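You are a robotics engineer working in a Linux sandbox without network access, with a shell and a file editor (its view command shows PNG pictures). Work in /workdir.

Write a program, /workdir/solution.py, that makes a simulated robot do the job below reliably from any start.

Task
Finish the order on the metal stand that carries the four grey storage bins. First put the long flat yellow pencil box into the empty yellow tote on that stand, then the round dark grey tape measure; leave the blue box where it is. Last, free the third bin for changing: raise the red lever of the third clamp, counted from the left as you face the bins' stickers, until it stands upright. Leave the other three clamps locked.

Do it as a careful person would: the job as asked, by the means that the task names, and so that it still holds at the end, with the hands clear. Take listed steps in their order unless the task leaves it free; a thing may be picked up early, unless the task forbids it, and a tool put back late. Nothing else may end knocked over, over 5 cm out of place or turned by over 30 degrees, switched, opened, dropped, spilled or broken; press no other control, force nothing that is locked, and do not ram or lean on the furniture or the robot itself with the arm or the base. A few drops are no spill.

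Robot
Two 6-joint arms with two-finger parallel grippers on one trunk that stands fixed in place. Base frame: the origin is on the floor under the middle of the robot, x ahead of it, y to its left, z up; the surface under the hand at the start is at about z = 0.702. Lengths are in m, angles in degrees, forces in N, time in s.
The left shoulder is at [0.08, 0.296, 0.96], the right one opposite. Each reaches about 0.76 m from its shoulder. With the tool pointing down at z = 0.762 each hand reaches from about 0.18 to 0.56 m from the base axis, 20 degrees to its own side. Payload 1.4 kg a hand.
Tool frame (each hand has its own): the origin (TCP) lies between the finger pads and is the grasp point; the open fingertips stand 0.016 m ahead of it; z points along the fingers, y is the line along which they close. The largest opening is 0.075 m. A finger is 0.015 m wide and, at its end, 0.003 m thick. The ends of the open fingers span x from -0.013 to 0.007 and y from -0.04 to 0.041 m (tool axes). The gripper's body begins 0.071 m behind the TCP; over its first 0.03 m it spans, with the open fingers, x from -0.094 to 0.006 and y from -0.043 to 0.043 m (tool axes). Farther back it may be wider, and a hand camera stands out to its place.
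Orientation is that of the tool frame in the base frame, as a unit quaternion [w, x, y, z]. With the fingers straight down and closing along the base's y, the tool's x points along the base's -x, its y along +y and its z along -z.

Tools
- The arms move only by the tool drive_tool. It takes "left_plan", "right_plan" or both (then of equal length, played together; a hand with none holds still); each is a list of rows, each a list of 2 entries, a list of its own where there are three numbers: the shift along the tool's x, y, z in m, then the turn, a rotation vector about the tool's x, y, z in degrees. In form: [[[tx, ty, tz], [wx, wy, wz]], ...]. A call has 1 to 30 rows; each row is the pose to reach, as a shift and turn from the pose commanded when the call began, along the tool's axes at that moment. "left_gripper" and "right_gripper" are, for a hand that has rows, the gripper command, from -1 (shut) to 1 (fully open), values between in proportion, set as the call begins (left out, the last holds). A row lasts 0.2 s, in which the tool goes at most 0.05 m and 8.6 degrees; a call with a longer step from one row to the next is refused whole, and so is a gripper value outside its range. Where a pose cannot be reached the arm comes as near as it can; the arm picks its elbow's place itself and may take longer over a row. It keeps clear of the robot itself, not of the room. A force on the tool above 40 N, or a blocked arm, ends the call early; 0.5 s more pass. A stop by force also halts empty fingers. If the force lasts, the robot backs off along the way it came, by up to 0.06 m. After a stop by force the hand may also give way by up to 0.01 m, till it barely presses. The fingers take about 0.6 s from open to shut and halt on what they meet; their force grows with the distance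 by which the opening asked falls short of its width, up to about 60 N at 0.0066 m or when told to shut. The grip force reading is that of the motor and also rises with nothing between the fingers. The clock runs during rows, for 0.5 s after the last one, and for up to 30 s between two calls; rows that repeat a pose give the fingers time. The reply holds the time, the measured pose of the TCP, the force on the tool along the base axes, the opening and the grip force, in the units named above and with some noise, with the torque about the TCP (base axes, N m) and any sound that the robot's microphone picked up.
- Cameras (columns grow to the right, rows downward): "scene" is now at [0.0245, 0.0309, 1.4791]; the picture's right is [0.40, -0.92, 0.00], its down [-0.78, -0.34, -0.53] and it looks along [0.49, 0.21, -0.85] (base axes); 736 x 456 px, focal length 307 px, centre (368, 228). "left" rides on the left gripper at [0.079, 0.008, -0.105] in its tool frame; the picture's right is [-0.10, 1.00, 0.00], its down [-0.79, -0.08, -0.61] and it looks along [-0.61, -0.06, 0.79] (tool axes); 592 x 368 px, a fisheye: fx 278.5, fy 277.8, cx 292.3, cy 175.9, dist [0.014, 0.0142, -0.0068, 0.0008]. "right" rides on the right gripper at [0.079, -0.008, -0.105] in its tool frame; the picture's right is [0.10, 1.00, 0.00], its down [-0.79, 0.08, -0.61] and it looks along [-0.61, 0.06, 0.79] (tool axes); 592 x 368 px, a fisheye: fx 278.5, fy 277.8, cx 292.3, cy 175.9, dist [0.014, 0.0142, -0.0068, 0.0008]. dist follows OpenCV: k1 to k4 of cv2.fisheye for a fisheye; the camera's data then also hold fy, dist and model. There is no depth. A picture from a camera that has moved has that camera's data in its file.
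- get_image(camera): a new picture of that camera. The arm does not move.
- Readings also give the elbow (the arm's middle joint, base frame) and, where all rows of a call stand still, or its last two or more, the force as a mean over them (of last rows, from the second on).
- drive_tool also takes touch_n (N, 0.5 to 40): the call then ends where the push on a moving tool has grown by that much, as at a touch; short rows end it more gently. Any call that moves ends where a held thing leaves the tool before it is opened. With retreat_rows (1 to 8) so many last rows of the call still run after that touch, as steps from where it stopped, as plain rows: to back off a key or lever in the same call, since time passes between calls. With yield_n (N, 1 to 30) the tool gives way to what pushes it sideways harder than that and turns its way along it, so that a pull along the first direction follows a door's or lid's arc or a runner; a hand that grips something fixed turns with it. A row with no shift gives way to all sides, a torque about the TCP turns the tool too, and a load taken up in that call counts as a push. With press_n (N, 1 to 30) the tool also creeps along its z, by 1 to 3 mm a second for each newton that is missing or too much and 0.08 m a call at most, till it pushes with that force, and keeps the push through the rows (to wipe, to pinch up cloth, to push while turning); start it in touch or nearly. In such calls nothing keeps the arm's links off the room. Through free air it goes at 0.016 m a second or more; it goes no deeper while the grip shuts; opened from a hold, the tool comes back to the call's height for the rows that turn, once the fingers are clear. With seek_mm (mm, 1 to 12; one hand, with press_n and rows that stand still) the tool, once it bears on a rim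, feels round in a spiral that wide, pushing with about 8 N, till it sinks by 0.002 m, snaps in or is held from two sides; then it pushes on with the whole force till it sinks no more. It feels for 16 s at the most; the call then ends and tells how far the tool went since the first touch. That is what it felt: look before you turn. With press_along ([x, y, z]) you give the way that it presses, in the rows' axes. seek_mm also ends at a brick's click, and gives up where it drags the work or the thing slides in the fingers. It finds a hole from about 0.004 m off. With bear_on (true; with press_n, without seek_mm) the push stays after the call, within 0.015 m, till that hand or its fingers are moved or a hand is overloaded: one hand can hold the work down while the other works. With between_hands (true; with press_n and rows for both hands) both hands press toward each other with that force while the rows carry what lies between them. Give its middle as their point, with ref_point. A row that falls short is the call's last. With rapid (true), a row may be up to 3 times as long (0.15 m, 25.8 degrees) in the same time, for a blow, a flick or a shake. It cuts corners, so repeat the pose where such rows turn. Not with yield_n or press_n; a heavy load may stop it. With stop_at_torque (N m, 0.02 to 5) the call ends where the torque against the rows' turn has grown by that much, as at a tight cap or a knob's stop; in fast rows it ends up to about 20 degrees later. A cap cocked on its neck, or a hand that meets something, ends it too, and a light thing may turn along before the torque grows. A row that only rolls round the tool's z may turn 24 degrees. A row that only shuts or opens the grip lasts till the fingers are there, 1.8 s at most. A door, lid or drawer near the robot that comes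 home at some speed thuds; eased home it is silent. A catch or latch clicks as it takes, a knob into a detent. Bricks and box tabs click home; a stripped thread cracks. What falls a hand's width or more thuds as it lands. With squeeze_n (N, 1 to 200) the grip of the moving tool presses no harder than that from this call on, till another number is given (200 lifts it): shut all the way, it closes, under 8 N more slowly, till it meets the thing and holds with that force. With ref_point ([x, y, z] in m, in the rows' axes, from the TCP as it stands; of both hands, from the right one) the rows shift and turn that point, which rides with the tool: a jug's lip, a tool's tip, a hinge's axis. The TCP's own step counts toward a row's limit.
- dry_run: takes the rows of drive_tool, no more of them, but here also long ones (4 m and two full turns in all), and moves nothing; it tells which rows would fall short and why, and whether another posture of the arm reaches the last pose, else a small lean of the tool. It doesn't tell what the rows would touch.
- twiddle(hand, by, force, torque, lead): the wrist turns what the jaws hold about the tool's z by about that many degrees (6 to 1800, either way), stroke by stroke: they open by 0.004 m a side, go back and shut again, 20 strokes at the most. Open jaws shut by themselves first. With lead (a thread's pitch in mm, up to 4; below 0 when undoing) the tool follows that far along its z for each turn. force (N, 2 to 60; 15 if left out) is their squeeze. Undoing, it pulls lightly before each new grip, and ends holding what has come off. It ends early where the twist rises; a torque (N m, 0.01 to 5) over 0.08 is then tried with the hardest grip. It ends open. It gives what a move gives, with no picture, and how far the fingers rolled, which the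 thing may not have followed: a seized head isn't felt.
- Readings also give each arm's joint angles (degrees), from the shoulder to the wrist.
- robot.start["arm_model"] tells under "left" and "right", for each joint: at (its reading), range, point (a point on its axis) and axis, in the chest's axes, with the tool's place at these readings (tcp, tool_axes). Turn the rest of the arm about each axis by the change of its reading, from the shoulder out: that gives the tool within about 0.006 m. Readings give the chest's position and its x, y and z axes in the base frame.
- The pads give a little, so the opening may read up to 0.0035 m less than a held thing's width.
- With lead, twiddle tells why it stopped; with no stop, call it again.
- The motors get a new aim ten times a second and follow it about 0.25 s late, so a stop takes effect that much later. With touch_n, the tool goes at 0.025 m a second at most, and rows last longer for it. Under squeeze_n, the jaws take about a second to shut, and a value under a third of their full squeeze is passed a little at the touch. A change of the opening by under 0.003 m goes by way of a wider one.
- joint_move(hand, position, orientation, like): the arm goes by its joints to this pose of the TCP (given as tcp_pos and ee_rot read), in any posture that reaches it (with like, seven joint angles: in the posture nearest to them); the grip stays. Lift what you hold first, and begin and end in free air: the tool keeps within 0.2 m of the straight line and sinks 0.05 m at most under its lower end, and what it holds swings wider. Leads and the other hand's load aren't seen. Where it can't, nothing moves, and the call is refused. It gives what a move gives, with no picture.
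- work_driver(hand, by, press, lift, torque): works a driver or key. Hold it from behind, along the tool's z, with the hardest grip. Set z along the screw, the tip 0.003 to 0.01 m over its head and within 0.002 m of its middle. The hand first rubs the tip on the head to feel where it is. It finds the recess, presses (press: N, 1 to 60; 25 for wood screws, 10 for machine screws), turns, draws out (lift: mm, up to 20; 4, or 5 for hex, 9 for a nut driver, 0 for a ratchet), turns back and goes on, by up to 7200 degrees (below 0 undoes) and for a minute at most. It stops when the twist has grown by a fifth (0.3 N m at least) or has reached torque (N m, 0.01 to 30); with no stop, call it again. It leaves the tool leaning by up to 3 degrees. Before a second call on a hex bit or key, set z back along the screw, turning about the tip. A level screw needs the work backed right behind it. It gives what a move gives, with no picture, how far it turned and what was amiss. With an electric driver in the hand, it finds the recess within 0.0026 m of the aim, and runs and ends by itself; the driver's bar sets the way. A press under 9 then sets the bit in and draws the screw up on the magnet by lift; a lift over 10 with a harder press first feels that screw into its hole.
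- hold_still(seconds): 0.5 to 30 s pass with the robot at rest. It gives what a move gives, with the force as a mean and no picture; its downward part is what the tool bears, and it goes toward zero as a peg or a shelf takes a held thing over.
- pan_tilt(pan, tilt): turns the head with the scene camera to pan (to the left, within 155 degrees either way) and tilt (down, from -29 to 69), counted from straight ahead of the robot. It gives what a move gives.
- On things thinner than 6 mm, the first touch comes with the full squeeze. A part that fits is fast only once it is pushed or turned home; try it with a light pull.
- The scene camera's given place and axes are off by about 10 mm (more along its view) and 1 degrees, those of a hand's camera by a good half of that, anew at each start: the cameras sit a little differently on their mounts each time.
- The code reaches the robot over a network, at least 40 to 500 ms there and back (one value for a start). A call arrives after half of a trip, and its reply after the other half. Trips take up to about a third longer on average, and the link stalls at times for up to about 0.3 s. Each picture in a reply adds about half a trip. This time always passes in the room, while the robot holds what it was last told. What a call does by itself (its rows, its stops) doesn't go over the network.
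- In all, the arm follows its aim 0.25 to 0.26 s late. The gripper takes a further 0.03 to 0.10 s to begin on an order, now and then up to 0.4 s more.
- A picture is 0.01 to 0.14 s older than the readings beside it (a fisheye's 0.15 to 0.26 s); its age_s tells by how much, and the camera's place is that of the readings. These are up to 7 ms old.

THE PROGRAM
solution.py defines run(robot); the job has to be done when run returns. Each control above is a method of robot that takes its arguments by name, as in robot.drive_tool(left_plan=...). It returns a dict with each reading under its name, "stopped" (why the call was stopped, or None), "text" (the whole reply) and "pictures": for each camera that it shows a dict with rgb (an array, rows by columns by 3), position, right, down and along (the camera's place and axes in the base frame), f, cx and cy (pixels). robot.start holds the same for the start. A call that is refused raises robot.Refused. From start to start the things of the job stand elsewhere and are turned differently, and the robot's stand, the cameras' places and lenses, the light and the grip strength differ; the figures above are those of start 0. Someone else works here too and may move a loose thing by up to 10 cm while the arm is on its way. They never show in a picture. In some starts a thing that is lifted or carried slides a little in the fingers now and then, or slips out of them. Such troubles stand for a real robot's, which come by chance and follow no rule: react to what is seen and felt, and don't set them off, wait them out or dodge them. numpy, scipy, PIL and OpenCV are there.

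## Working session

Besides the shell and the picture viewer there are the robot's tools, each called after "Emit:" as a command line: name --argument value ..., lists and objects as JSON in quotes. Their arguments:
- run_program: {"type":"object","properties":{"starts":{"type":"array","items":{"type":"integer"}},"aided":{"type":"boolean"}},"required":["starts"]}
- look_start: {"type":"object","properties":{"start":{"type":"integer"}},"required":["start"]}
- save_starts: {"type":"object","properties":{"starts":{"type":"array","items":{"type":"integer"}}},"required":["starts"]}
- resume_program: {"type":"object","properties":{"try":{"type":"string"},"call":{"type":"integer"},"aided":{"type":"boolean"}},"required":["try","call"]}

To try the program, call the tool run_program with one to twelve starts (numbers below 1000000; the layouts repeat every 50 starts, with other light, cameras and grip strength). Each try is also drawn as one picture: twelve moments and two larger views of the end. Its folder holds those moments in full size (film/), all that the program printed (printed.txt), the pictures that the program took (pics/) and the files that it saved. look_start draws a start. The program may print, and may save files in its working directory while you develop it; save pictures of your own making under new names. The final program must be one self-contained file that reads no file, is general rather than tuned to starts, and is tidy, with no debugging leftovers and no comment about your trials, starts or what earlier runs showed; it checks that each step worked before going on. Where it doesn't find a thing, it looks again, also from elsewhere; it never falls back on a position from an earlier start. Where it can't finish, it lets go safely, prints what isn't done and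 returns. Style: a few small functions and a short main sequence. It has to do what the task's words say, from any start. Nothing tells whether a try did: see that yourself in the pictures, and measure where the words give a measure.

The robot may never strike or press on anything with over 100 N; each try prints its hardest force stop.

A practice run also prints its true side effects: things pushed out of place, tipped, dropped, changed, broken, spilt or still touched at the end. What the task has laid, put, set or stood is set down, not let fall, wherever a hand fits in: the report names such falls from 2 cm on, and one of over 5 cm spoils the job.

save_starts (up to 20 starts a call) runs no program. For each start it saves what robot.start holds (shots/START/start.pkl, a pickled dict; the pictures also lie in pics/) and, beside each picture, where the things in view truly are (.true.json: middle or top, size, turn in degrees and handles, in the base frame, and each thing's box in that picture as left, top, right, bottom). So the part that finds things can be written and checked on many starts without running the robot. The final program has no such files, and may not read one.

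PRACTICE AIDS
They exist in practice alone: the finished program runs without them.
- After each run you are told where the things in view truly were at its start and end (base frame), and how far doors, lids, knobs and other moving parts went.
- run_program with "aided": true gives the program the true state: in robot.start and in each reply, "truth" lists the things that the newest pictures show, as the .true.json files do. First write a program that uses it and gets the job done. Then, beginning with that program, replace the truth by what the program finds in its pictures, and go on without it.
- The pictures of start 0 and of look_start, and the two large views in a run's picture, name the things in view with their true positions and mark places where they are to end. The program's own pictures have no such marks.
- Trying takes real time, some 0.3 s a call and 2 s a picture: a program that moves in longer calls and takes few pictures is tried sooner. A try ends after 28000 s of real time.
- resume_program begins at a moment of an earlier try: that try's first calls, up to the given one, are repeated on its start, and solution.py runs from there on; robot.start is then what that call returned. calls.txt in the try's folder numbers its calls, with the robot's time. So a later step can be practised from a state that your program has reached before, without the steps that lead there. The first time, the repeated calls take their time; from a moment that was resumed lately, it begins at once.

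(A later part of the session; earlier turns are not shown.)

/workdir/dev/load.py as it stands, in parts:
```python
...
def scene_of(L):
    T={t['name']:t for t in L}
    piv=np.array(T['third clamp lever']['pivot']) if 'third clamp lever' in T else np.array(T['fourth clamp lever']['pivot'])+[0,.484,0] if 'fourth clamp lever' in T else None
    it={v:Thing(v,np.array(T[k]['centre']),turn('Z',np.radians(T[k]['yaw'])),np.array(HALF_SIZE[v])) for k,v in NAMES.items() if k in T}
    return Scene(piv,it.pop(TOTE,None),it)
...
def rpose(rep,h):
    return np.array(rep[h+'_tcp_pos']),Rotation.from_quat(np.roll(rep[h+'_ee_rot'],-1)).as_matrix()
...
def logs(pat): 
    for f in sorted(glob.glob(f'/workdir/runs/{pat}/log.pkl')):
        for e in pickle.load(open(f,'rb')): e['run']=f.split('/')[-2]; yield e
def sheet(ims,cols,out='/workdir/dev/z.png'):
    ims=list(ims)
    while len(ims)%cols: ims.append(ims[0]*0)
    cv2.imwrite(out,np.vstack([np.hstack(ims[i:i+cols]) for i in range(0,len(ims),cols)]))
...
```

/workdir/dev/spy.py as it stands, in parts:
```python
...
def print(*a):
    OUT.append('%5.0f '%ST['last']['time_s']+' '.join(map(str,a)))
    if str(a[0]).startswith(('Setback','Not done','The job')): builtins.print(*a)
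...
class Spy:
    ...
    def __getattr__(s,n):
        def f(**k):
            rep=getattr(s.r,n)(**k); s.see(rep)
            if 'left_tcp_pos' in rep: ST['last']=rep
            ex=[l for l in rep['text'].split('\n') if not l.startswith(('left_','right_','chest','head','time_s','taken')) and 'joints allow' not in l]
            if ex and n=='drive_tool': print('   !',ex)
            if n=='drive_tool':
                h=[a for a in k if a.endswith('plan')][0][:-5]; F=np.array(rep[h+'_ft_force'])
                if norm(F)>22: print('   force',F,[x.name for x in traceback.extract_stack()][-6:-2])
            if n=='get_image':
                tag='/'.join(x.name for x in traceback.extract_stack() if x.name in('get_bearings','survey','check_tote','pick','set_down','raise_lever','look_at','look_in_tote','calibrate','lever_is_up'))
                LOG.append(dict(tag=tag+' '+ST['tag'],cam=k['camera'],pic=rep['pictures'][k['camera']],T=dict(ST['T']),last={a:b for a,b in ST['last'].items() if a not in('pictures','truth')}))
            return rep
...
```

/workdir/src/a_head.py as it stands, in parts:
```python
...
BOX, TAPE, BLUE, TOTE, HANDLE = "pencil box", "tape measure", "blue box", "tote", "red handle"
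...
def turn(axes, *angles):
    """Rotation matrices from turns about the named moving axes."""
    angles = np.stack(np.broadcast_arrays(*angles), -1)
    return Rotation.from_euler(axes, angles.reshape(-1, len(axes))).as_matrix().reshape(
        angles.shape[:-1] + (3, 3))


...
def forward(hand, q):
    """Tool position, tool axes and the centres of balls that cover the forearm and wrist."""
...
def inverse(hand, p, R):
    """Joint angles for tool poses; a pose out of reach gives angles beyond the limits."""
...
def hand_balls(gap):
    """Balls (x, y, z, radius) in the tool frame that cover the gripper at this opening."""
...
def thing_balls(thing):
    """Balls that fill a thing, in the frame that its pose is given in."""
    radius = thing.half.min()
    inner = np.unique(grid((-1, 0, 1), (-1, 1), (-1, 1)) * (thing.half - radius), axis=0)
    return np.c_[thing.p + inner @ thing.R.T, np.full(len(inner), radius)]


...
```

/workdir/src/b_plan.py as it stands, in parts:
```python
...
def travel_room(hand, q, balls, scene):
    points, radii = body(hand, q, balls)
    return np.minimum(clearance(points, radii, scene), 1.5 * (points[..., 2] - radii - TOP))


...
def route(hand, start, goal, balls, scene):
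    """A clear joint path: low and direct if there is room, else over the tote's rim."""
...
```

```bash
cd /workdir && cat src/c_vision.py dev/load.py dev/show.py
```

```text
# ---------------------------------------------------------------- vision

class Camera:
    """A picture's camera; mount is the shift and turn by which it sits off its given place."""

    def __init__(self, picture, mount):
        axes = np.stack([picture["right"], picture["down"], picture["along"]], 1)
        self.place = picture["position"] + axes @ mount[:3]
        self.axes = axes @ cv2.Rodrigues(mount[3:])[0]
        self.focal = np.array([picture["f"], picture.get("fy", picture["f"])])
        self.centre = np.array([picture["cx"], picture["cy"]]) - 0.5
        self.bend = np.r_[picture["dist"][::-1], 1] if picture.get("model") == "fisheye" else None

    def pixels(self, points):
        local = (points - self.place) @ self.axes
        if self.bend is None:
            scale = 1 / np.maximum(local[..., 2], 0.01)
        else:
            off = norm(local[..., :2]) + 1e-9
            angle = np.arctan2(off, local[..., 2])
            scale = angle * np.polyval(self.bend, angle ** 2) / off
        return self.centre + self.focal * local[..., :2] * scale[..., None]

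    def scale(self, points):
        """Pixels to the metre at these points."""
        return self.focal[0] / norm(points - self.place)

    def at_height(self, pixels, z):
        flat = (pixels - self.centre) / self.focal
        off = angle = norm(flat)[..., None] + 1e-9
        for _ in range(4):
            angle = np.arctan(off) if self.bend is None else off / np.polyval(self.bend, angle ** 2)
        rays = np.concatenate([flat / off * np.sin(angle), np.cos(angle)], -1) @ self.axes.T
        return self.place + rays * (z - self.place[2]) / np.minimum(rays[..., 2:], -1e-3)


class View(Camera):
    """A camera with its picture, the colour cast taken out, and a mask of what is hidden in it."""

    def __init__(self, picture, mount=np.zeros(6)):
        super().__init__(picture, mount)
        rgb = cv2.GaussianBlur(picture["rgb"].astype(np.float32), (0, 0), 0.7) + 1
        grey = rgb[(rgb.min(-1) > 0.75 * rgb.max(-1)) & (rgb.max(-1) < 245)
                   & (rgb[..., 1] > np.percentile(rgb[..., 1], 75))]
        self.rgb = rgb / (np.median(grey / grey.mean(-1, keepdims=True), 0) if len(grey) > 10000 else 1)
        self.hidden = np.ones(rgb.shape[:2], np.uint8)
        self.hidden[3:-3, 3:-3] = 0

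    def cue(self, name):
        """An image in which the named thing is brighter than its surroundings, by about one."""
        r, g, b = np.moveaxis(self.rgb, -1, 0)
        yellow = np.maximum(np.minimum(r, g) - b, 0)
        if name == TAPE:
            light = self.rgb.max(-1) + yellow
            return -np.log(np.minimum(light, np.percentile(light, 78)) + 5)
        if name == BOX:
            return 5 * np.maximum(np.minimum(r - b, 1.5 * (g - b)), -5) / np.percentile(g, 85)
        colour = {TOTE: yellow, BLUE: b - r, HANDLE: r - g - 2 * np.maximum(g - b, 0)}[name]
        return np.clip(2.2 * colour / (self.rgb.mean(-1) + 15), 0, 1)

    def cover(self, points, margin=1):
        """A mask of the convex shape that these points span."""
        chords = np.linspace(points[:, None], points, 5).reshape(-1, 3)
        hull = cv2.convexHull(np.clip(self.pixels(chords), -2000, 2000).round().astype(np.int32))
        mask = cv2.fillConvexPoly(np.zeros_like(self.hidden), hull, 1)
        return cv2.polylines(mask, [hull], True, 1, 2 * margin - 1)


def sample(image, pixels):
    return map_coordinates(image, [pixels[..., 1], pixels[..., 0]], order=1, mode="nearest")


def contrast(cue, pixels, outward, span=1.5):
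    return sample(cue, pixels - span * outward) - sample(cue, pixels + span * outward)


def corners(thing):
    """Points that span a thing's shape."""
    local = grid((-1, 1), (-1, 1), (-1, 1)) * thing.half
    if thing.name == TAPE:
        arc = np.linspace(0, np.pi, 11)
        arch = np.vstack([np.c_[np.cos(arc), np.sin(arc)], grid((-1, 1), [-0.7]), grid((-0.8, 0.8), [-1])])
        local = np.array([(x, side, z) for x, z in arch for side in (-1, 1)])
        local = local[:, [0, 1, 2] if thing.half[2] > thing.half[1] else [0, 2, 1]] * thing.half
    if thing.name == TOTE:
        local[:, :2] -= np.sign(local[:, :2]) * (TOTE_CORNER + TOTE_TAPER * (local[:, 2:] < 0))
        local = (local[:, None] + TOTE_CORNER * turn("Z", np.arange(16) * np.pi / 8) @ X).reshape(-1, 3)
    return thing.p + local @ thing.R.T


def trace(camera, line, count):
    """Points spread along a line as the camera sees it, and the way across it in the picture."""
    along = np.r_[0, np.cumsum(norm(np.diff(camera.pixels(line), axis=0)))]
    at = (np.arange(count) + 0.5) / count * along[-1]
    points = resample(line, along, at)
    way = camera.pixels(resample(line, along, at + 0.05)) - camera.pixels(points)
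    return points, way[:, ::-1] * (1, -1) / (norm(way)[:, None] + 1e-9)


def outline(camera, thing, count=90):
    """Points along a thing's outline, and the way outward in the picture."""
    points = corners(thing)
    sight = points - camera.place
    axis = (sight / norm(sight)[:, None]).mean(0)
    across = np.cross(axis, camera.axes[:, 0])
    flat = sight @ np.c_[np.cross(across, axis), across] / np.maximum(sight @ axis, 0.01)[:, None]
    ring = cv2.convexHull(flat.astype(np.float32), returnPoints=False).ravel()
    return trace(camera, points[np.r_[ring, ring[0]]], count)


def hub_shows(view, cue, tape):
    """How much lighter than its case the tape measure is where its hub should be."""
    long, wide, high = tape.R.T
    face, up = (high, wide) if tape.tipped else (wide, high)
    angles = np.arange(12)[:, None] * np.pi / 6
    ring = tape.p + tape.half.min() * face * np.sign(face @ (view.place - tape.p))
    ring = ring + 0.022 * (np.cos(angles) * long + np.sin(angles) * up)
    case = sample(cue, view.pixels(tape.p + 0.7 * (corners(tape) - tape.p)))
    return np.percentile(case, 70) - np.percentile(sample(cue, view.pixels(ring)), 70)


def fit(view, cue, guess, doubt, reaches):
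    """Draws a thing's outline onto the edges in the picture.

    doubt is how far the guess may be off (shift in m, then turn in rad) and reaches how many
    pixels to search in each round. Gives the share of the outline found and the fitted thing.
    """
    change, thing = np.zeros(6), guess

    def moved(change):
        shift, spin = (change * doubt).reshape(2, 3)
        return replace(guess, p=guess.p + shift, R=cv2.Rodrigues(spin)[0] @ guess.R)

    def misses(change):
        trial = moved(change)
        return dot(view.pixels(trial.p + local @ trial.R.T) - edges, outward)

    for reach in reaches:
        points, outward = outline(view, thing)
        pixels, local = view.pixels(points), (points - thing.p) @ thing.R
        offsets = np.linspace(-reach, reach, 41)
        probes = pixels[:, None] + offsets[:, None] * outward[:, None]
        steps = contrast(cue, probes, outward[:, None]) * (sample(view.hidden, probes) == 0)
        edges = pixels + offsets[(steps * (1 - 0.5 * (offsets / reach) ** 2)).argmax(1), None] * outward
        weight = np.clip((steps.max(1) - 0.08) / 0.25, 0, 1) * (sample(view.hidden, pixels) == 0)
        for _ in range(3):
            miss = misses(change)
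            slope = np.stack([misses(change + step) - miss for step in 1e-3 * np.eye(6)]) / 1e-3
            pull = slope * weight / (1 + (3 * miss / reach) ** 2) / (2 + reach / 2) ** 2
            change = change - np.linalg.solve(pull @ slope.T + np.eye(6), pull @ miss + change)
        thing = moved(change)
    points, outward = outline(view, thing)
    pixels = view.pixels(points)
    steps = contrast(cue, pixels, outward, max(0.0025 * view.scale(thing.p), 1.5))
    found = np.where(sample(view.hidden, pixels), 0.3, np.tanh(steps / 0.5))
    return found.mean() + (0.5 * hub_shows(view, cue, thing) if thing.name == TAPE else 0), thing


def locate(view, guesses, spread, doubt):
    """The thing that shows best within spread metres of any of these guesses, or None."""
    if not guesses:
        return None
    cue = view.cue(guesses[0].name)
    shifts = grid(*[np.linspace(-spread, spread, 25)] * 2, (-0.012, 0, 0.012) if doubt is BY_HAND else [0])
    blur = max(spread / 15 * view.scale(guesses[0].p), 0.8)
    slopes = np.array(np.gradient(cv2.GaussianBlur(cue, (0, 0), blur))[::-1])
    slopes *= (view.hidden == 0) / np.sqrt((slopes ** 2).sum(0) + (0.1 / blur) ** 2)
    ranked = []
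    for guess in guesses:
        points, outward = outline(view, guess, 60)
        pixels = view.pixels(points + shifts[:, None])
        rise = sample(slopes[0], pixels) @ outward[:, 0] + sample(slopes[1], pixels) @ outward[:, 1]
        ranked.append((rise.min(), replace(guess, p=guess.p + shifts[rise.argmin()])))
    ranked.sort(key=lambda entry: entry[0])
    fits = [fit(view, cue, guess, doubt, np.geomspace(5 * blur, 2, 5)) for tipped in (False, True)
            for guess in [guess for _, guess in ranked if guess.tipped == tipped][:4]]
    share, thing = max(fits, key=lambda entry: entry[0] - 0.1 * entry[1].tipped)
    view.share = share
    return thing if share > 0.42 else None


def blobs(view, mask, height, least_area):
    """Where the patches of a mask lie, taken to be at that height; the largest first."""
    _, _, stats, centres = cv2.connectedComponentsWithStats(mask.astype(np.uint8))
    places = view.at_height(centres[1:], height)
    areas = stats[1:, cv2.CC_STAT_AREA] * ((places - view.place) @ view.axes[:, 2] / view.focal[0]) ** 2
    return [places[i] for i in np.argsort(-areas) if areas[i] > least_area]


def calibrate_head(pictures):
    """The head camera's mount and the third pivot, from the outer red handles in several views."""
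    seen = []
    for picture in pictures:
        view = View(picture)
        for place in blobs(view, view.cue(HANDLE) > 0.9, TOP + PIVOT_HEIGHT + OUTER_HANDLES[0, 2], 6e-4):
            ends = view.pixels(place + grid((-0.05, 0.05), (-0.025, 0.025), [0]))
            if place[0] < 0.9 and not sample(view.hidden, ends).any():
                seen.append((picture, view.pixels(place), place - OUTER_HANDLES))
    pairs = [(first[2][0], last[2][1]) for first, last in product(seen, seen)]
    pairs = [pair for pair in pairs if norm(pair[0] - pair[1]) < 0.12]
    if not pairs:
        raise Setback("the row of clamps is not in sight")
    rough = np.median(np.mean(pairs, 1), 0)
    marks = [(picture, pixel, handle) for picture, pixel, pivots in seen
             for handle, pivot in zip(OUTER_HANDLES, pivots) if norm(pivot - rough) < 0.13]

    def misses(x):
        off = [Camera(picture, x[:6]).pixels(rough + np.r_[x[6:8], 0] + turn("Z", x[8]) @ handle) - pixel
               for picture, pixel, handle in marks]
        return np.r_[np.ravel(off), 0.2 * x / (0.01, 0.01, 0.02, 0.02, 0.02, 0.02, 1, 1, 0.01)]

    best = least_squares(misses, np.zeros(9), loss="soft_l1", f_scale=0.4, x_scale=0.01).x
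    return best[:6], rough + np.r_[best[6:8], 0]


def finger_lines(p, R, gap):
    return [p + ((FINGER + gap / 2 * Y) * (1, side, 1))[::side] @ R.T for side in (-1, 1)]


MOUNT_SHIFTS = grid(*[np.arange(-0.0168, 0.017, 0.0012)] * 3)


def finger_match(picture, p, R):
    """How well the open fingers show where they should, for each shift of the hand camera."""
    view, score = View(picture), 0
    for line in finger_lines(p, R, OPEN):
        points, outward = trace(view, line, 30)
        pixels = view.pixels(points - (MOUNT_SHIFTS @ view.axes.T)[:, None])
        score += np.tanh(contrast(view.cue(TAPE), pixels, outward) / 0.5).sum(1)
    return score


def rough_places(view, name, region):
    """Where patches with the named thing's colour lie in this region of the picture."""
    cue, half = view.cue(name), HALF_SIZE[name]
    size = int(view.focal[0] * 0.02 / (view.place[2] - TOP)) | 1
    if name in (BOX, TAPE):
        cue = cv2.morphologyEx(cue, cv2.MORPH_TOPHAT, np.ones((5 * size, 5 * size)))
    mask = region & (view.hidden == 0) & (cue > (0.3 if name == BOX else 0.5))
    if name == TAPE:
        mask = cv2.morphologyEx(mask, cv2.MORPH_OPEN, np.ones((size - 2, size - 2)))
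    mask = cv2.morphologyEx(mask, cv2.MORPH_CLOSE, np.ones((size, size)))
    return blobs(view, mask, TOP + half[2], 0.5 * half[0] * half[1])


def ways_to_lie(name, places, yaw=0.0):
    """Guesses at these places: upright or tipped on its side, and turned any way from this yaw."""
    long, wide, high = HALF_SIZE[name]
    ways = [((long, wide, high), twist) for twist in range(-90, 90, 9)]
    if name in (BOX, TAPE):
        ways += [((long, high, wide), twist * (2 if name == TAPE else 1)) for twist in range(-90, 90, 9)]
    return [Thing(name, np.r_[place[:2], TOP + half[2]], turn("Z", yaw + np.radians(twist)), np.array(half))
            for place, (half, twist) in product(places, ways)]


def find_things(view, pivot, names):
    """Those of the named things that show on the stand's top."""
    region = view.cover(pivot + grid((0.01 - PIVOT_TO_EDGE, 0), (-0.65, 1.1), (-PIVOT_HEIGHT, 0.02)))
    for clamp in pivot + np.outer(range(-1, 3), CLAMP_PITCH * Y):
        region &= 1 - view.cover(clamp + grid((-0.045, 0.1), (-0.022, 0.022), (-PIVOT_HEIGHT, 0.02)))
    things = {}
    for name in names:
        places = rough_places(view, name, region)[:1 if name == TOTE else 3]
        thing = locate(view, ways_to_lie(name, places), 0.6 * max(HALF_SIZE[name]) + 0.01, ON_STAND)
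        if thing:
            things[name] = thing; thing.share = view.share
            region &= 1 - view.cover(corners(thing), 2)
        if thing and name == TOTE:
            view.hidden |= view.cover(corners(thing), 3)
    return things
import json,pickle,sys,time,glob
for f in sorted(glob.glob('/workdir/src/[a-e]_*.py')): exec(compile(open(f).read(),f,'exec'))
np.set_printoptions(precision=3,suppress=True,linewidth=170)
NAMES={'pencil box':BOX,'tape measure':TAPE,'stationery box':BLUE,'spare tote':TOTE}
def scene_of(L):
    T={t['name']:t for t in L}
    piv=np.array(T['third clamp lever']['pivot']) if 'third clamp lever' in T else np.array(T['fourth clamp lever']['pivot'])+[0,.484,0] if 'fourth clamp lever' in T else None
    it={v:Thing(v,np.array(T[k]['centre']),turn('Z',np.radians(T[k]['yaw'])),np.array(HALF_SIZE[v])) for k,v in NAMES.items() if k in T}
    return Scene(piv,it.pop(TOTE,None),it)
def true_scene(s):
    return scene_of([t for c in ['scene','left','right'] for t in json.load(open(f'/workdir/shots/{s}/pics/000_{c}.true.json'))['things']])
def rpose(rep,h):
    return np.array(rep[h+'_tcp_pos']),Rotation.from_quat(np.roll(rep[h+'_ee_rot'],-1)).as_matrix()
def start(s): return pickle.load(open(f'/workdir/shots/{s}/start.pkl','rb'))
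def logs(pat): 
    for f in sorted(glob.glob(f'/workdir/runs/{pat}/log.pkl')):
        for e in pickle.load(open(f,'rb')): e['run']=f.split('/')[-2]; yield e
def sheet(ims,cols,out='/workdir/dev/z.png'):
    ims=list(ims)
    while len(ims)%cols: ims.append(ims[0]*0)
    cv2.imwrite(out,np.vstack([np.hstack(ims[i:i+cols]) for i in range(0,len(ims),cols)]))
def bgr(v,g=1): return np.ascontiguousarray(np.clip((v.rgb[...,::-1]/255)**g*255,0,255).astype(np.uint8))
import sys,pickle,cv2,numpy as np,re
L=[e for r in sys.argv[4:] for e in pickle.load(open(r+'/log.pkl','rb')) if re.search(sys.argv[1],e['tag']+' '+e['cam'])]
cols=int(sys.argv[2]); sc=float(sys.argv[3]); ims=[]
for e in L:
    im=cv2.resize(e['pic']['rgb'][...,::-1],(int(592*sc),int(368*sc)),interpolation=cv2.INTER_AREA); cv2.putText(im,e['tag']+' '+e['cam'],(3,14),0,0.45,(0,255,0),1); ims.append(im)
while len(ims)%cols: ims.append(ims[0]*0)
cv2.imwrite('dev/z.png',np.vstack([np.hstack(ims[i:i+cols]) for i in range(0,len(ims),cols)]))
```

```bash
cd /workdir && sed -i "s/and 'joints allow' not in l\]/and 'joints allow' not in l and not l.startswith('stops so far')]/" dev/spy.py && for s in 10 9; do echo == $s; grep -v "\['stops so far[^']*'\]" runs/010_start$s/out.txt | cut -c1-260 | head -45; done; ls runs/010_start10
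```

```text
== 10
   45 MOVE pencil box right cost 9.4 shift 0.0 lean 14 bank 0 from [ 0.493 -0.315] to [0.484 0.069 0.707] TOTE 4s
   56   #10 r penc 0.76 d[ 8.  2. -1.] 1 true [0.494, -0.314, 0.714] 23.0 0
   60   #11 r penc 0.73 d[ 5.  2. -1.] 1 true [0.494, -0.314, 0.714] 23.0 0
   66   gap 0.0582 z 0.721 lag [ 2. -2. 11.]
   80    force [-5.3 -2.7 21.5] ['carry', 'set_down', 'settle', 'drive']
   81    force [-3.8 -3.4 22.8] ['carry', 'set_down', 'settle', 'drive']
   81    force [ 0.3  1.2 24.4] ['carry', 'set_down', 'settle', 'drive']
   82    force [ 0.1  0.5 23.9] ['carry', 'set_down', 'settle', 'drive']
   83    force [-4.5 -4.6 24.2] ['set_down', 'touch_down', 'shift', 'drive']
   84    force [-3.2 -2.8 26.3] ['set_down', 'touch_down', 'shift', 'drive']
   85    force [ 0.1  0.3 25.4] ['set_down', 'touch_down', 'shift', 'drive']
   86    force [-1.9 -1.8 25.3] ['carry', 'set_down', 'jaws', 'jaws']
   89   #14 r penc 0.14 NONE
  100 MOVE tape measure left cost 0.8 shift 0.0 lean 28 bank -5 from [ 0.443 -0.157] to [0.545 0.156 0.707] TOTE 1s
  112   #17 l tape 0.76 d[-6. -8. 13.] -6 true [0.447, -0.157, 0.735] -14.0 1
  115   #18 l tape 0.84 d[-9. -5.  5.] -4 true [0.447, -0.157, 0.735] -14.0 1
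  124   gap 0.032 z 0.748 lag [ 0. -2.  5.]
  134   #20 s tote 0.39 NONE
  138    force [-1.8  3.2 28. ] ['carry', 'set_down', 'settle', 'drive']
  139    force [-3.9  4.2 27.6] ['carry', 'set_down', 'settle', 'drive']
  140    force [ 0.1  2.2 28.2] ['carry', 'set_down', 'settle', 'drive']
  141    force [-4.1  6.4 27.8] ['carry', 'set_down', 'settle', 'drive']
  142    force [-2.2  5.4 28.7] ['set_down', 'touch_down', 'shift', 'drive']
  142    force [-2.7  5.1 29.3] ['set_down', 'touch_down', 'shift', 'drive']
  143    ! ['stops so far: 1', 'stopped in row 1 (left hand): the arm was blocked (hand on something outside); the commanded pose is now the measured one']
  148    ! ['the left forearm leant on something, up to 7 N', 'stops so far: 2, the hardest at 40 N', 'stopped in row 19 (left hand): the force on the tool passed its limit at 40 N (the readings are from after the stop); the commanded pose is now the measured 
  148 Setback: stopped in row 19 (left hand): the force on the tool passed its limit at 40 N (the readings are from after the stop); the commanded pose is now the measured one
  168   #23 r tote 0.29 NONE
  168   #23 r blue 0.61 d[27.  5.  1.] 1 true [0.47, -0.464, 0.724] -90.0 0
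  177   #24 l tote 0.32 NONE
  177   #24 l tape 0.47 d[ 226.  138. -229.] -27 true [0.181, 0.599, 0.965] 67.0 37
  177 MOVE tape measure left cost 0.4 shift 0.0 lean 21 bank 0 from [0.407 0.737] to [ 0.442 -0.015  0.707] TOTE 1s
  179    ! ['heard: thud', 'stops so far: 2, the hardest at 40 N']
  183   #25 l tape 0.07 NONE
  199   #26 l tape 0.43 d[ 19. 436. 719.] -86 true [0.418, 0.166, 0.034] -94.0 103
  199 Setback: the tape measure does not lie as it was seen
  204   #27 s tape 0.76 d[-87. 834. 702.] -14 true [0.418, 0.166, 0.034] -94.0 103
  204 Setback: neither hand can bring the tape measure to the tote
  207   #28 s tape 0.72 d[-88. 830. 702.] -13 true [0.418, 0.166, 0.034] -94.0 103
  207 Setback: neither hand can bring the tape measure to the tote
  210   #29 s tape 0.74 d[-87. 834. 702.] -13 true [0.418, 0.166, 0.034] -94.0 103
  210 Setback: neither hand can bring the tape measure to the tote
  212   #30 s tape 0.70 d[-89. 830. 702.] -12 true [0.418, 0.166, 0.034] -94.0 103
  212 Setback: neither hand can bring the tape measure to the tote
  215   #31 s tape 0.72 d[-88. 832. 702.] -13 true [0.418, 0.166, 0.034] -94.0 103
== 9
   48 MOVE pencil box right cost 7.4 shift -0.02 lean 7 bank 0 from [ 0.53 -0.19] to [0.394 0.137 0.707] TOTE 4s
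   58   #10 r penc 0.81 d[-3.  3. -4.] -0 true [0.53, -0.188, 0.714] -164.0 0
   61   #11 r penc 0.86 d[ 2.  2. -5.] -0 true [0.53, -0.188, 0.714] -164.0 0
   71   gap 0.0588 z 0.719 lag [11.  4. 18.]
   84    ! ['stops so far: 1, the hardest at 40 N', 'stopped in row 12 (right hand): the force on the tool passed its limit at 40 N (the readings are from after the stop); the commanded pose is now the measured one']
  102    ! ['stops so far: 2, the hardest at 40 N', 'stopped in row 1 (right hand): the force on the tool passed its limit at 40 N (the readings are from after the stop); the commanded pose is now the measured one']
  102 Setback: stopped in row 1 (right hand): the force on the tool passed its limit at 40 N (the readings are from after the stop); the commanded pose is now the measured one
  108 MOVE pencil box right cost 7.4 shift -0.02 lean 7 bank 0 from [ 0.478 -0.219] to [0.388 0.136 0.707] TOTE 3s
  119   #15 r penc 0.82 d[-3.  4. -5.] -0 true [0.478, -0.218, 0.714] -163.0 0
  123   #16 r penc 0.89 d[ 2.  3. -6.] -0 true [0.478, -0.218, 0.714] -163.0 0
  131   gap 0.0588 z 0.718 lag [ 8.  8. 18.]
  143    ! ['stops so far: 3, the hardest at 40 N', 'stopped in row 12 (right hand): the force on the tool passed its limit at 40 N (the readings are from after the stop); the commanded pose is now the measured one']
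  164   #19 r penc 0.92 d[-4.  3. -4.] -1 true [0.466, -0.221, 0.714] -179.0 0
  164 Setback: stopped in row 12 (right hand): the force on the tool passed its limit at 40 N (the readings are from after the stop); the commanded pose is now the measured one
  170 MOVE pencil box right cost 7.4 shift -0.02 lean 7 bank 0 from [ 0.466 -0.223] to [0.388 0.127 0.707] TOTE 3s
  181   #21 r penc 0.79 d[-7.  3. -3.] -1 true [0.466, -0.221, 0.714] -179.0 0
  183   #22 r penc 0.83 d[ 2.  2. -6.] -1 true [0.466, -0.221, 0.714] -179.0 0
  194   gap 0.0587 z 0.719 lag [ 8. -4. 17.]
  206    ! ['stops so far: 4, the hardest at 40 N', 'stopped in row 13 (right hand): the force on the tool passed its limit at 40 N (the readings are from after the stop); the commanded pose is now the measured one']
  227   #25 r penc 0.94 d[-3.  3. -5.] -1 true [0.463, -0.222, 0.714] -179.0 0
  227 Setback: stopped in row 13 (right hand): the force on the tool passed its limit at 40 N (the readings are from after the stop); the commanded pose is now the measured one
  234 MOVE pencil box right cost 7.4 shift -0.02 lean 7 bank 0 from [ 0.464 -0.224] to [0.418 0.104 0.707] TOTE 3s
  244   #27 r penc 0.79 d[-5.  3. -5.] -1 true [0.463, -0.222, 0.714] -179.0 0
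  246   #28 r penc 0.85 d[ 3.  1. -7.] -1 true [0.463, -0.222, 0.714] -179.0 0
  256   gap 0.0576 z 0.718 lag [15.  2. 20.]
  272    force [ 3.2  3.4 23.2] ['carry', 'set_down', 'settle', 'drive']
  272    force [ 3.7  1.4 24.1] ['carry', 'set_down', 'settle', 'drive']
  273    force [ 0.9 -3.1 22.8] ['carry', 'set_down', 'settle', 'drive']
  274    force [-0.1 -2.9 22.4] ['carry', 'set_down', 'settle', 'drive']
  275    force [-1.2 -4.8 24.5] ['set_down', 'touch_down', 'shift', 'drive']
  276    force [-0.8 -4.2 26. ] ['set_down', 'touch_down', 'shift', 'drive']
  277    force [ 0.8 -2.3 25.6] ['set_down', 'touch_down', 'shift', 'drive']
  278    force [ 0.7 -0.3 25.5] ['carry', 'set_down', 'jaws', 'jaws']
  281   #31 r penc 0.17 NONE
  293 MOVE tape measure left cost 0.4 shift 0.0 lean 7 bank 0 from [ 0.369 -0.127] to [0.449 0.187 0.707] TOTE 1s
  304   #34 l tape 0.75 d[ 2.  8. -6.] 7 true [0.37, -0.126, 0.735] -132.0 1
  307   #35 l tape 0.73 d[ 5.  7. -3.] 7 true [0.37, -0.126, 0.735] -132.0 1
  316   gap 0.0316 z 0.729 lag [ 1. -3.  3.]
  338   #38 l tape 0.63 d[ -4. -10.   8.] 13 true [0.442, 0.189, 0.752] -107.0 28
  351   gap 0.0 z 1.055 lag [5. 0. 9.]
  368   #42 r red  0.83 at [ 0.678 -0.075  0.796] 50 up 1.00
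  375 The job is done.
calls.txt
film
film.png
log.pkl
out.txt
pics
printed.txt
solution.py
```

View /workdir/runs/010_start10/film.png

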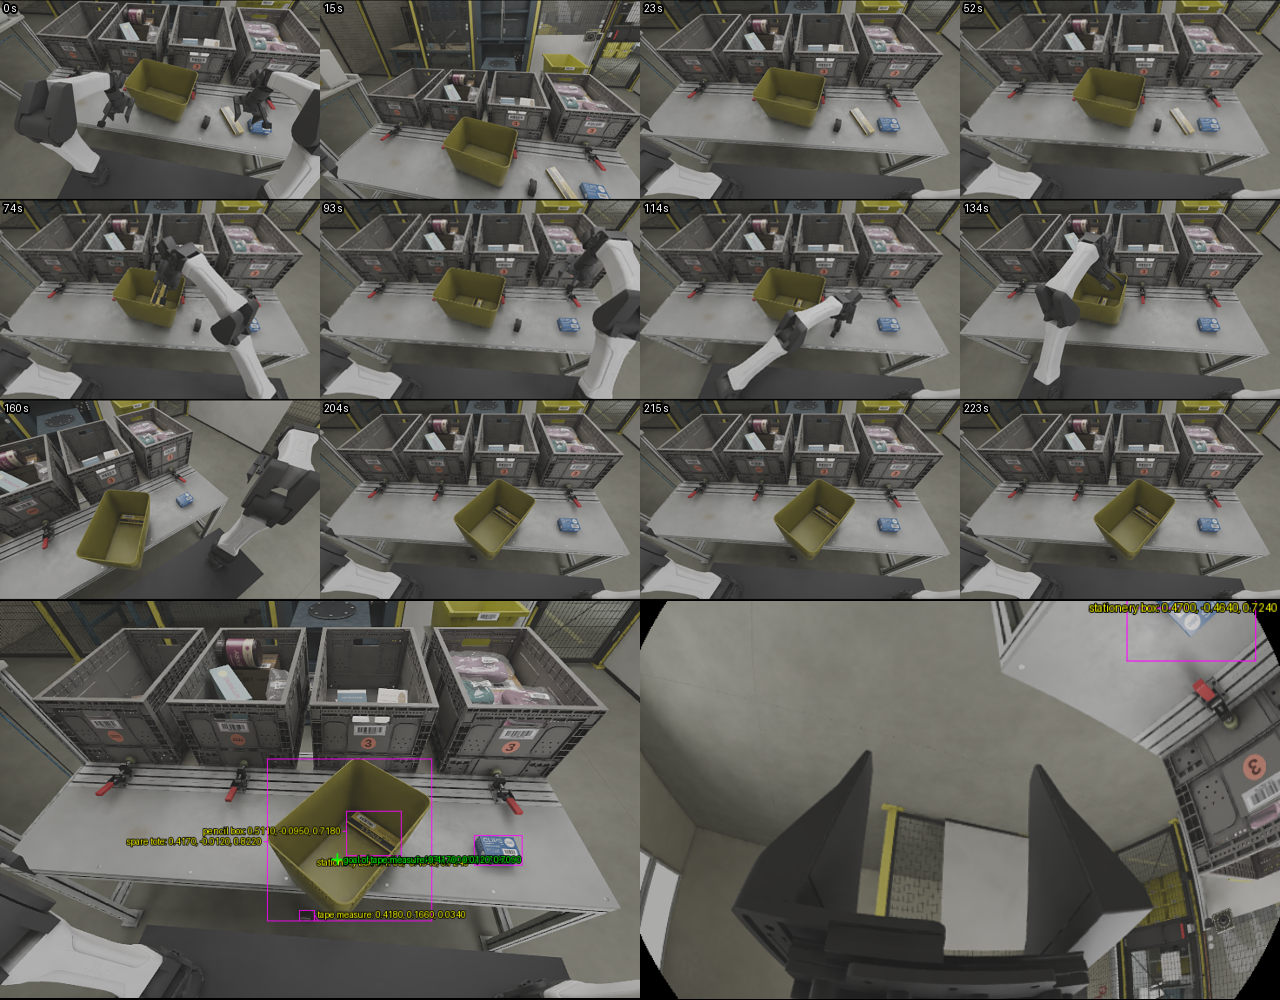

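```bash
cd /workdir && ls runs/010_start10/film runs/010_start10/pics | head -60; cut -c1-200 runs/010_start10/calls.txt | sed -n 38,62p; cat runs/010_start10/printed.txt | head
```

```text
runs/010_start10/film:
00_0s.png
01_15s.png
02_23s.png
03_52s.png
04_74s.png
05_93s.png
06_114s.png
07_134s.png
08_160s.png
09_204s.png
10_215s.png
11_223s.png

runs/010_start10/pics:
000_left.json
000_left.png
000_right.json
000_right.png
000_scene.json
000_scene.png
005_scene.json
005_scene.png
007_scene.json
007_scene.png
009_scene.json
009_scene.png
011_scene.json
011_scene.png
013_scene.json
013_scene.png
015_scene.json
015_scene.png
017_scene.json
017_scene.png
020_right.json
020_right.png
024_left.json
024_left.png
028_scene.json
028_scene.png
032_right.json
032_right.png
036_right.json
036_right.png
045_scene.json
045_scene.png
049_scene.json
049_scene.png
062_right.json
062_right.png
067_scene.json
067_scene.png
069_scene.json
069_scene.png
074_left.json
074_left.png
078_left.json
078_left.png
089_scene.json
38 68.5 s get_image
39 73.1 s drive_tool
40 74.2 s pan_tilt
41 74.4 s get_image
42 78.0 s drive_tool
43 79.8 s drive_tool
44 80.6 s drive_tool
45 81.4 s drive_tool
46 82.2 s drive_tool
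47 83.0 s drive_tool
48 83.8 s drive_tool
49 84.8 s drive_tool
50 85.8 s drive_tool
51 88.8 s drive_tool
52 88.9 s get_image
53 93.3 s drive_tool
54 96.9 s drive_tool
55 98.0 s pan_tilt
56 98.1 s get_image
57 99.9 s pan_tilt
58 100.0 s get_image
59 102.3 s drive_tool
60 107.4 s drive_tool
61 111.8 s drive_tool
62 111.9 s get_image
Setback: stopped in row 19 (left hand): the force on the tool passed its limit at 40 N (the readings are from after the stop); the commanded pose is now the measured one
Setback: the tape measure does not lie as it was seen
Setback: neither hand can bring the tape measure to the tote
Setback: neither hand can bring the tape measure to the tote
Setback: neither hand can bring the tape measure to the tote
Setback: neither hand can bring the tape measure to the tote
Setback: neither hand can bring the tape measure to the tote
Setback: neither hand can bring the tape measure to the tote
Setback: neither hand can bring the tape measure to the tote
Setback: neither hand can bring the tape measure to the tote
```

```bash
cd /workdir && cat > /tmp/a.py <<'E'
exec(open('/workdir/dev/load.py').read())
for r,idx in(('010_start10',(12,13,14,19,20)),('010_start9',(12,29,30,31))):
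    L=list(logs(r))
    for i in idx:
        e=L[i]; l=e['last']
        print(r,i,e['tag'],e['cam'],l['time_s'],[ (t,e['T'][t]['centre'],e['T'][t]['yaw'],e['T'][t]['tilt']) for t in('spare tote','pencil box')])
        for h in('left','right'):
            if abs(abs(l[h+'_joint angles'][0])-70)>3: print('    ',h,l[h+'_tcp_pos'],l[h+'_joint angles'],l[h+'_ft_force'])
L=list(logs('010_start10')); M=list(logs('010_start9'))
sheet([cv2.resize(e['pic']['rgb'][...,::-1],(592,368)) for e in(L[13],L[14],L[20],M[30],M[31],M[37])],3)
E
python3 /tmp/a.py
```

```text
010_start10 12 check_tote pencil box scene 68.4 [('spare tote', [0.562, 0.13, 0.822], -13.0, 0), ('pencil box', [0.487, -0.315, 0.762], 23.0, 2)]
     right [0.4919, -0.3132, 0.7701] [-1.4, 45.7, 0.0, 89.1, 34.2, 84.7, -24.7] [0.3, 0.2, -3.8]
010_start10 13 check_tote pencil box scene 74.2 [('spare tote', [0.562, 0.13, 0.822], -13.0, 0), ('pencil box', [0.482, 0.057, 1.015], -15.0, 24)]
     right [0.4823, 0.0647, 1.0315] [39.3, 47.2, 0.0, 31.4, 66.6, 96.6, 51.0] [-2.9, -2.6, -1.6]
010_start10 14 set_down pencil box right 88.8 [('spare tote', [0.558, 0.129, 0.822], -13.0, 0), ('pencil box', [0.548, 0.115, 0.718], -13.0, 0)]
     right [0.4721, 0.0516, 0.8976] [39.5, 61.0, 0.0, 31.1, 71.0, 98.3, 50.2] [-2.5, -1.5, -2.3]
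010_start10 19 check_tote tape measure scene 127.6 [('spare tote', [0.558, 0.129, 0.822], -13.0, 0), ('pencil box', [0.548, 0.115, 0.718], -13.0, 0)]
     left [0.4319, -0.1543, 0.7894] [51.7, 74.2, 0.0, 30.9, 51.8, 101.6, 32.0] [-1.1, 3.4, -3.6]
010_start10 20 check_tote tape measure scene 133.5 [('spare tote', [0.566, 0.229, 0.822], -9.0, 0), ('pencil box', [0.558, 0.218, 0.718], -10.0, 0)]
     left [0.5425, 0.158, 1.0149] [20.7, 44.6, 0.0, 35.9, 82.8, 117.5, 82.6] [-2.8, 0.4, -4.9]
010_start9 12 check_tote pencil box scene 74.3 [('spare tote', [0.476, 0.196, 0.822], -17.0, 0), ('pencil box', [0.51, -0.188, 0.761], -164.0, 4)]
     right [0.4973, -0.1948, 0.7674] [13.5, 57.7, 0.0, 67.2, 51.5, 89.5, -2.2] [-0.4, -0.4, -2.6]
010_start9 29 check_tote pencil box scene 259.8 [('spare tote', [0.499, 0.163, 0.822], -16.0, 0), ('pencil box', [0.444, -0.221, 0.767], -179.0, 4)]
     right [0.4306, -0.2214, 0.7729] [11.1, 41.6, 0.0, 96.4, 37.8, 90.8, 10.8] [0.2, -0.6, -3.6]
010_start9 30 check_tote pencil box scene 265.6 [('spare tote', [0.499, 0.163, 0.822], -16.0, 0), ('pencil box', [0.409, 0.113, 1.018], 166.0, 22)]
     right [0.3978, 0.1061, 1.0253] [47.4, 47.8, 0.0, 28.6, 77.5, 94.4, 61.4] [1.3, 1.7, -0.1]
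010_start9 31 set_down pencil box right 281.1 [('spare tote', [0.462, 0.162, 0.822], -12.0, 0), ('pencil box', [0.449, 0.13, 0.718], -160.0, 0)]
     right [0.3792, 0.0907, 0.8953] [48.2, 64.6, 0.0, 24.1, 85.9, 95.4, 60.9] [-6.9, -7.3, -2.0]
```

View /workdir/dev/z.png

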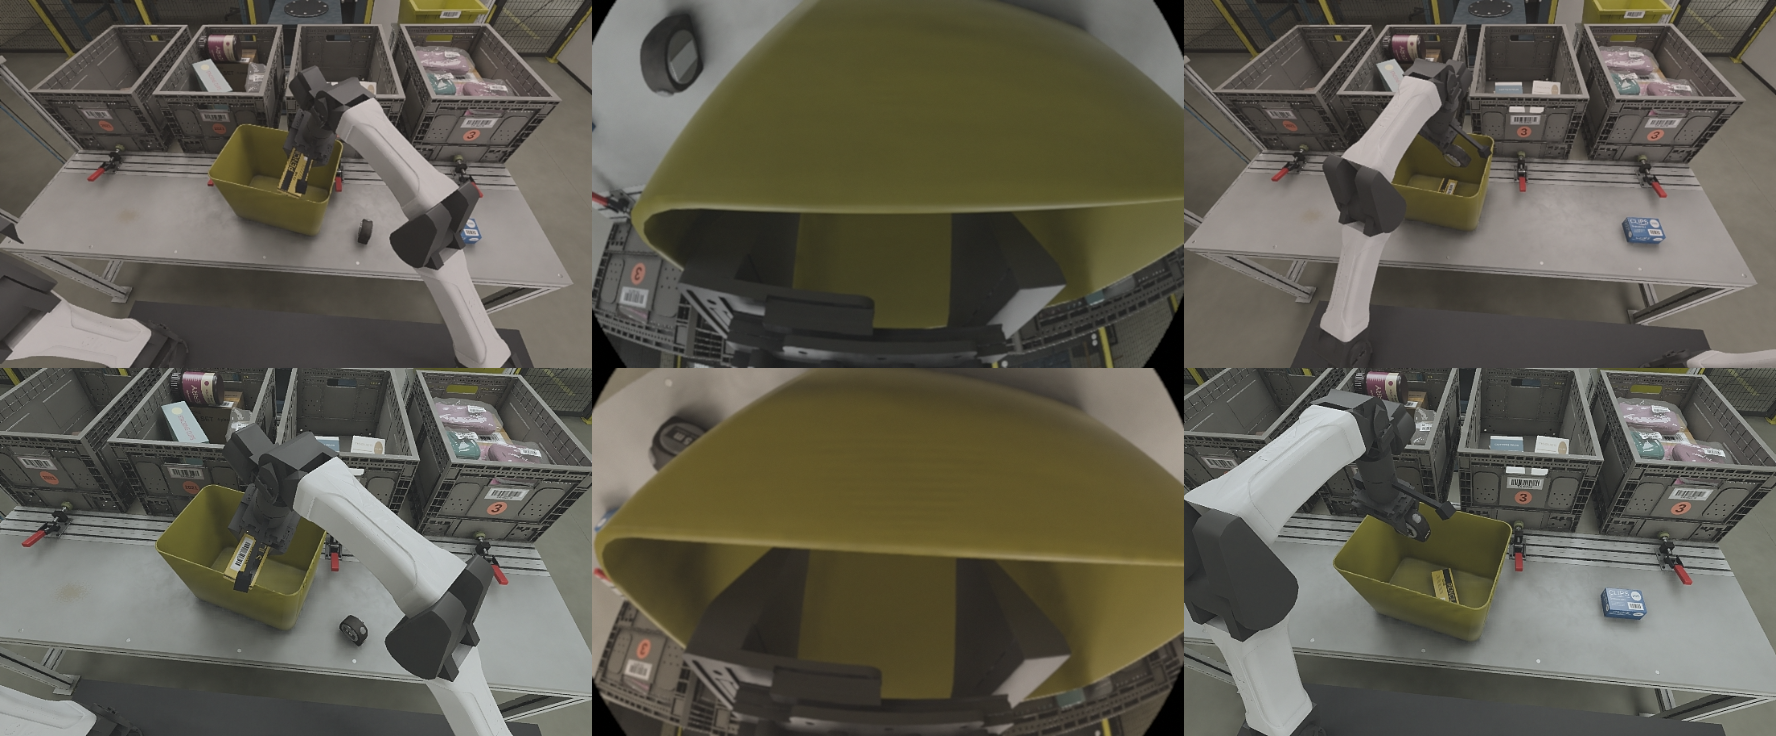

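```bash
cd /workdir && cat > /tmp/a.py <<'E'
exec(open('/workdir/dev/load.py').read())
def q_of(l,h): return inverse(h,*rpose(l,h))
for r,i,j,h,name,lean,sh in(('010_start10',19,20,'left',TAPE,28,0),('010_start9',12,30,'right',BOX,7,-.02)):
    L=list(logs(r)); sc=scene_of(L[i]['T'].values()); th=sc.items.pop(name)
    gR=turn('Y',np.pi+np.radians(lean)); gp=np.array([sh,0,.005])
    load=replace(th,p=-gp@gR,R=gR.T); balls=np.vstack([hand_balls(2*th.half[1]),thing_balls(load)])
    path=route(h,q_of(L[i]['last'],h),q_of(L[j]['last'],h),balls,sc)
    room=travel_room(h,path,balls,sc)
    for q,ro in list(zip(path,room))[::len(path)//14]: print(np.degrees(q).round(),forward(h,q)[0],ro.min().round(3),ro.argmin())
E
python3 /tmp/a.py; ls runs/010_start9/film
```

```text
[-52.  74.  31.  52.  12. -32.] [ 0.432 -0.154  0.789] 0.064 21
[-50.  71.  30.  53.  12. -36.] [ 0.447 -0.152  0.825] 0.072 19
[-50.  69.  30.  54.  13. -38.] [ 0.457 -0.15   0.849] 0.06 19
[-49.  66.  30.  54.  13. -41.] [ 0.466 -0.147  0.874] 0.054 19
[-48.  64.  29.  55.  14. -43.] [ 0.475 -0.142  0.897] 0.055 19
[-47.  62.  29.  56.  15. -46.] [ 0.483 -0.135  0.92 ] 0.054 20
[-46.  60.  29.  57.  15. -49.] [ 0.491 -0.127  0.942] 0.055 18
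[-45.  58.  28.  57.  16. -51.] [ 0.499 -0.118  0.963] 0.054 17
[-43.  56.  28.  58.  16. -54.] [ 0.507 -0.107  0.984] 0.054 16
[-42.  54.  28.  59.  17. -57.] [ 0.514 -0.095  1.005] 0.053 21
[-41.  52.  28.  60.  17. -59.] [ 0.522 -0.08   1.022] 0.052 21
[-38.  50.  28.  63.  19. -62.] [ 0.533 -0.049  1.035] 0.053 21
[-34.  49.  30.  67.  20. -66.] [ 0.542 -0.003  1.03 ] 0.06 21
[-30.  48.  31.  72.  22. -70.] [0.547 0.043 1.024] 0.086 22
[-28.  47.  32.  74.  23. -73.] [0.548 0.066 1.022] 0.101 21
[-27.  47.  33.  76.  24. -75.] [0.548 0.09  1.019] 0.105 21
[-25.  46.  34.  79.  25. -77.] [0.547 0.113 1.017] 0.111 22
[-23.  45.  35.  81.  26. -80.] [0.545 0.136 1.016] 0.106 22
[-21.  45.  35.  83.  27. -83.] [0.542 0.158 1.015] 0.099 22
[14. 58. 67. 51.  1. -2.] [ 0.497 -0.195  0.767] 0.056 21
[15. 56. 65. 53.  0.  1.] [ 0.505 -0.183  0.786] 0.081 21
[16. 55. 63. 54. -0.  3.] [ 0.512 -0.172  0.805] 0.106 22
[17. 54. 60. 56. -1.  6.] [ 0.517 -0.16   0.824] 0.108 19
[18. 53. 58. 58. -2.  8.] [ 0.522 -0.149  0.844] 0.099 19
[19. 52. 56. 59. -2. 11.] [ 0.525 -0.138  0.864] 0.086 20
[20. 50. 54. 61. -3. 14.] [ 0.527 -0.127  0.884] 0.075 20
[21. 49. 51. 62. -4. 16.] [ 0.528 -0.117  0.905] 0.069 20
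[23. 47. 47. 65. -5. 20.] [ 0.526 -0.097  0.946] 0.059 17
[26. 44. 42. 68. -6. 24.] [ 0.519 -0.077  0.987] 0.055 16
[28. 43. 39. 71. -6. 28.] [ 0.51  -0.059  1.015] 0.051 22
[30. 42. 37. 71. -6. 31.] [ 0.502 -0.042  1.03 ] 0.052 22
[32. 42. 36. 72. -5. 35.] [ 0.494 -0.022  1.038] 0.053 22
[34. 43. 34. 73. -5. 39.] [ 0.484 -0.002  1.043] 0.055 21
[36. 43. 33. 73. -5. 43.] [0.473 0.017 1.046] 0.053 21
[38. 44. 32. 74. -5. 46.] [0.461 0.036 1.046] 0.053 21
[40. 45. 31. 75. -5. 50.] [0.448 0.053 1.043] 0.054 21
[42. 46. 30. 75. -4. 53.] [0.434 0.069 1.039] 0.055 21
[44. 47. 29. 76. -4. 56.] [0.42  0.084 1.033] 0.057 21
[46. 48. 28. 77. -4. 60.] [0.405 0.099 1.028] 0.05 21
00_0s.png
01_18s.png
02_46s.png
03_75s.png
04_107s.png
05_140s.png
06_170s.png
07_227s.png
08_281s.png
09_320s.png
10_345s.png
11_375s.png
```

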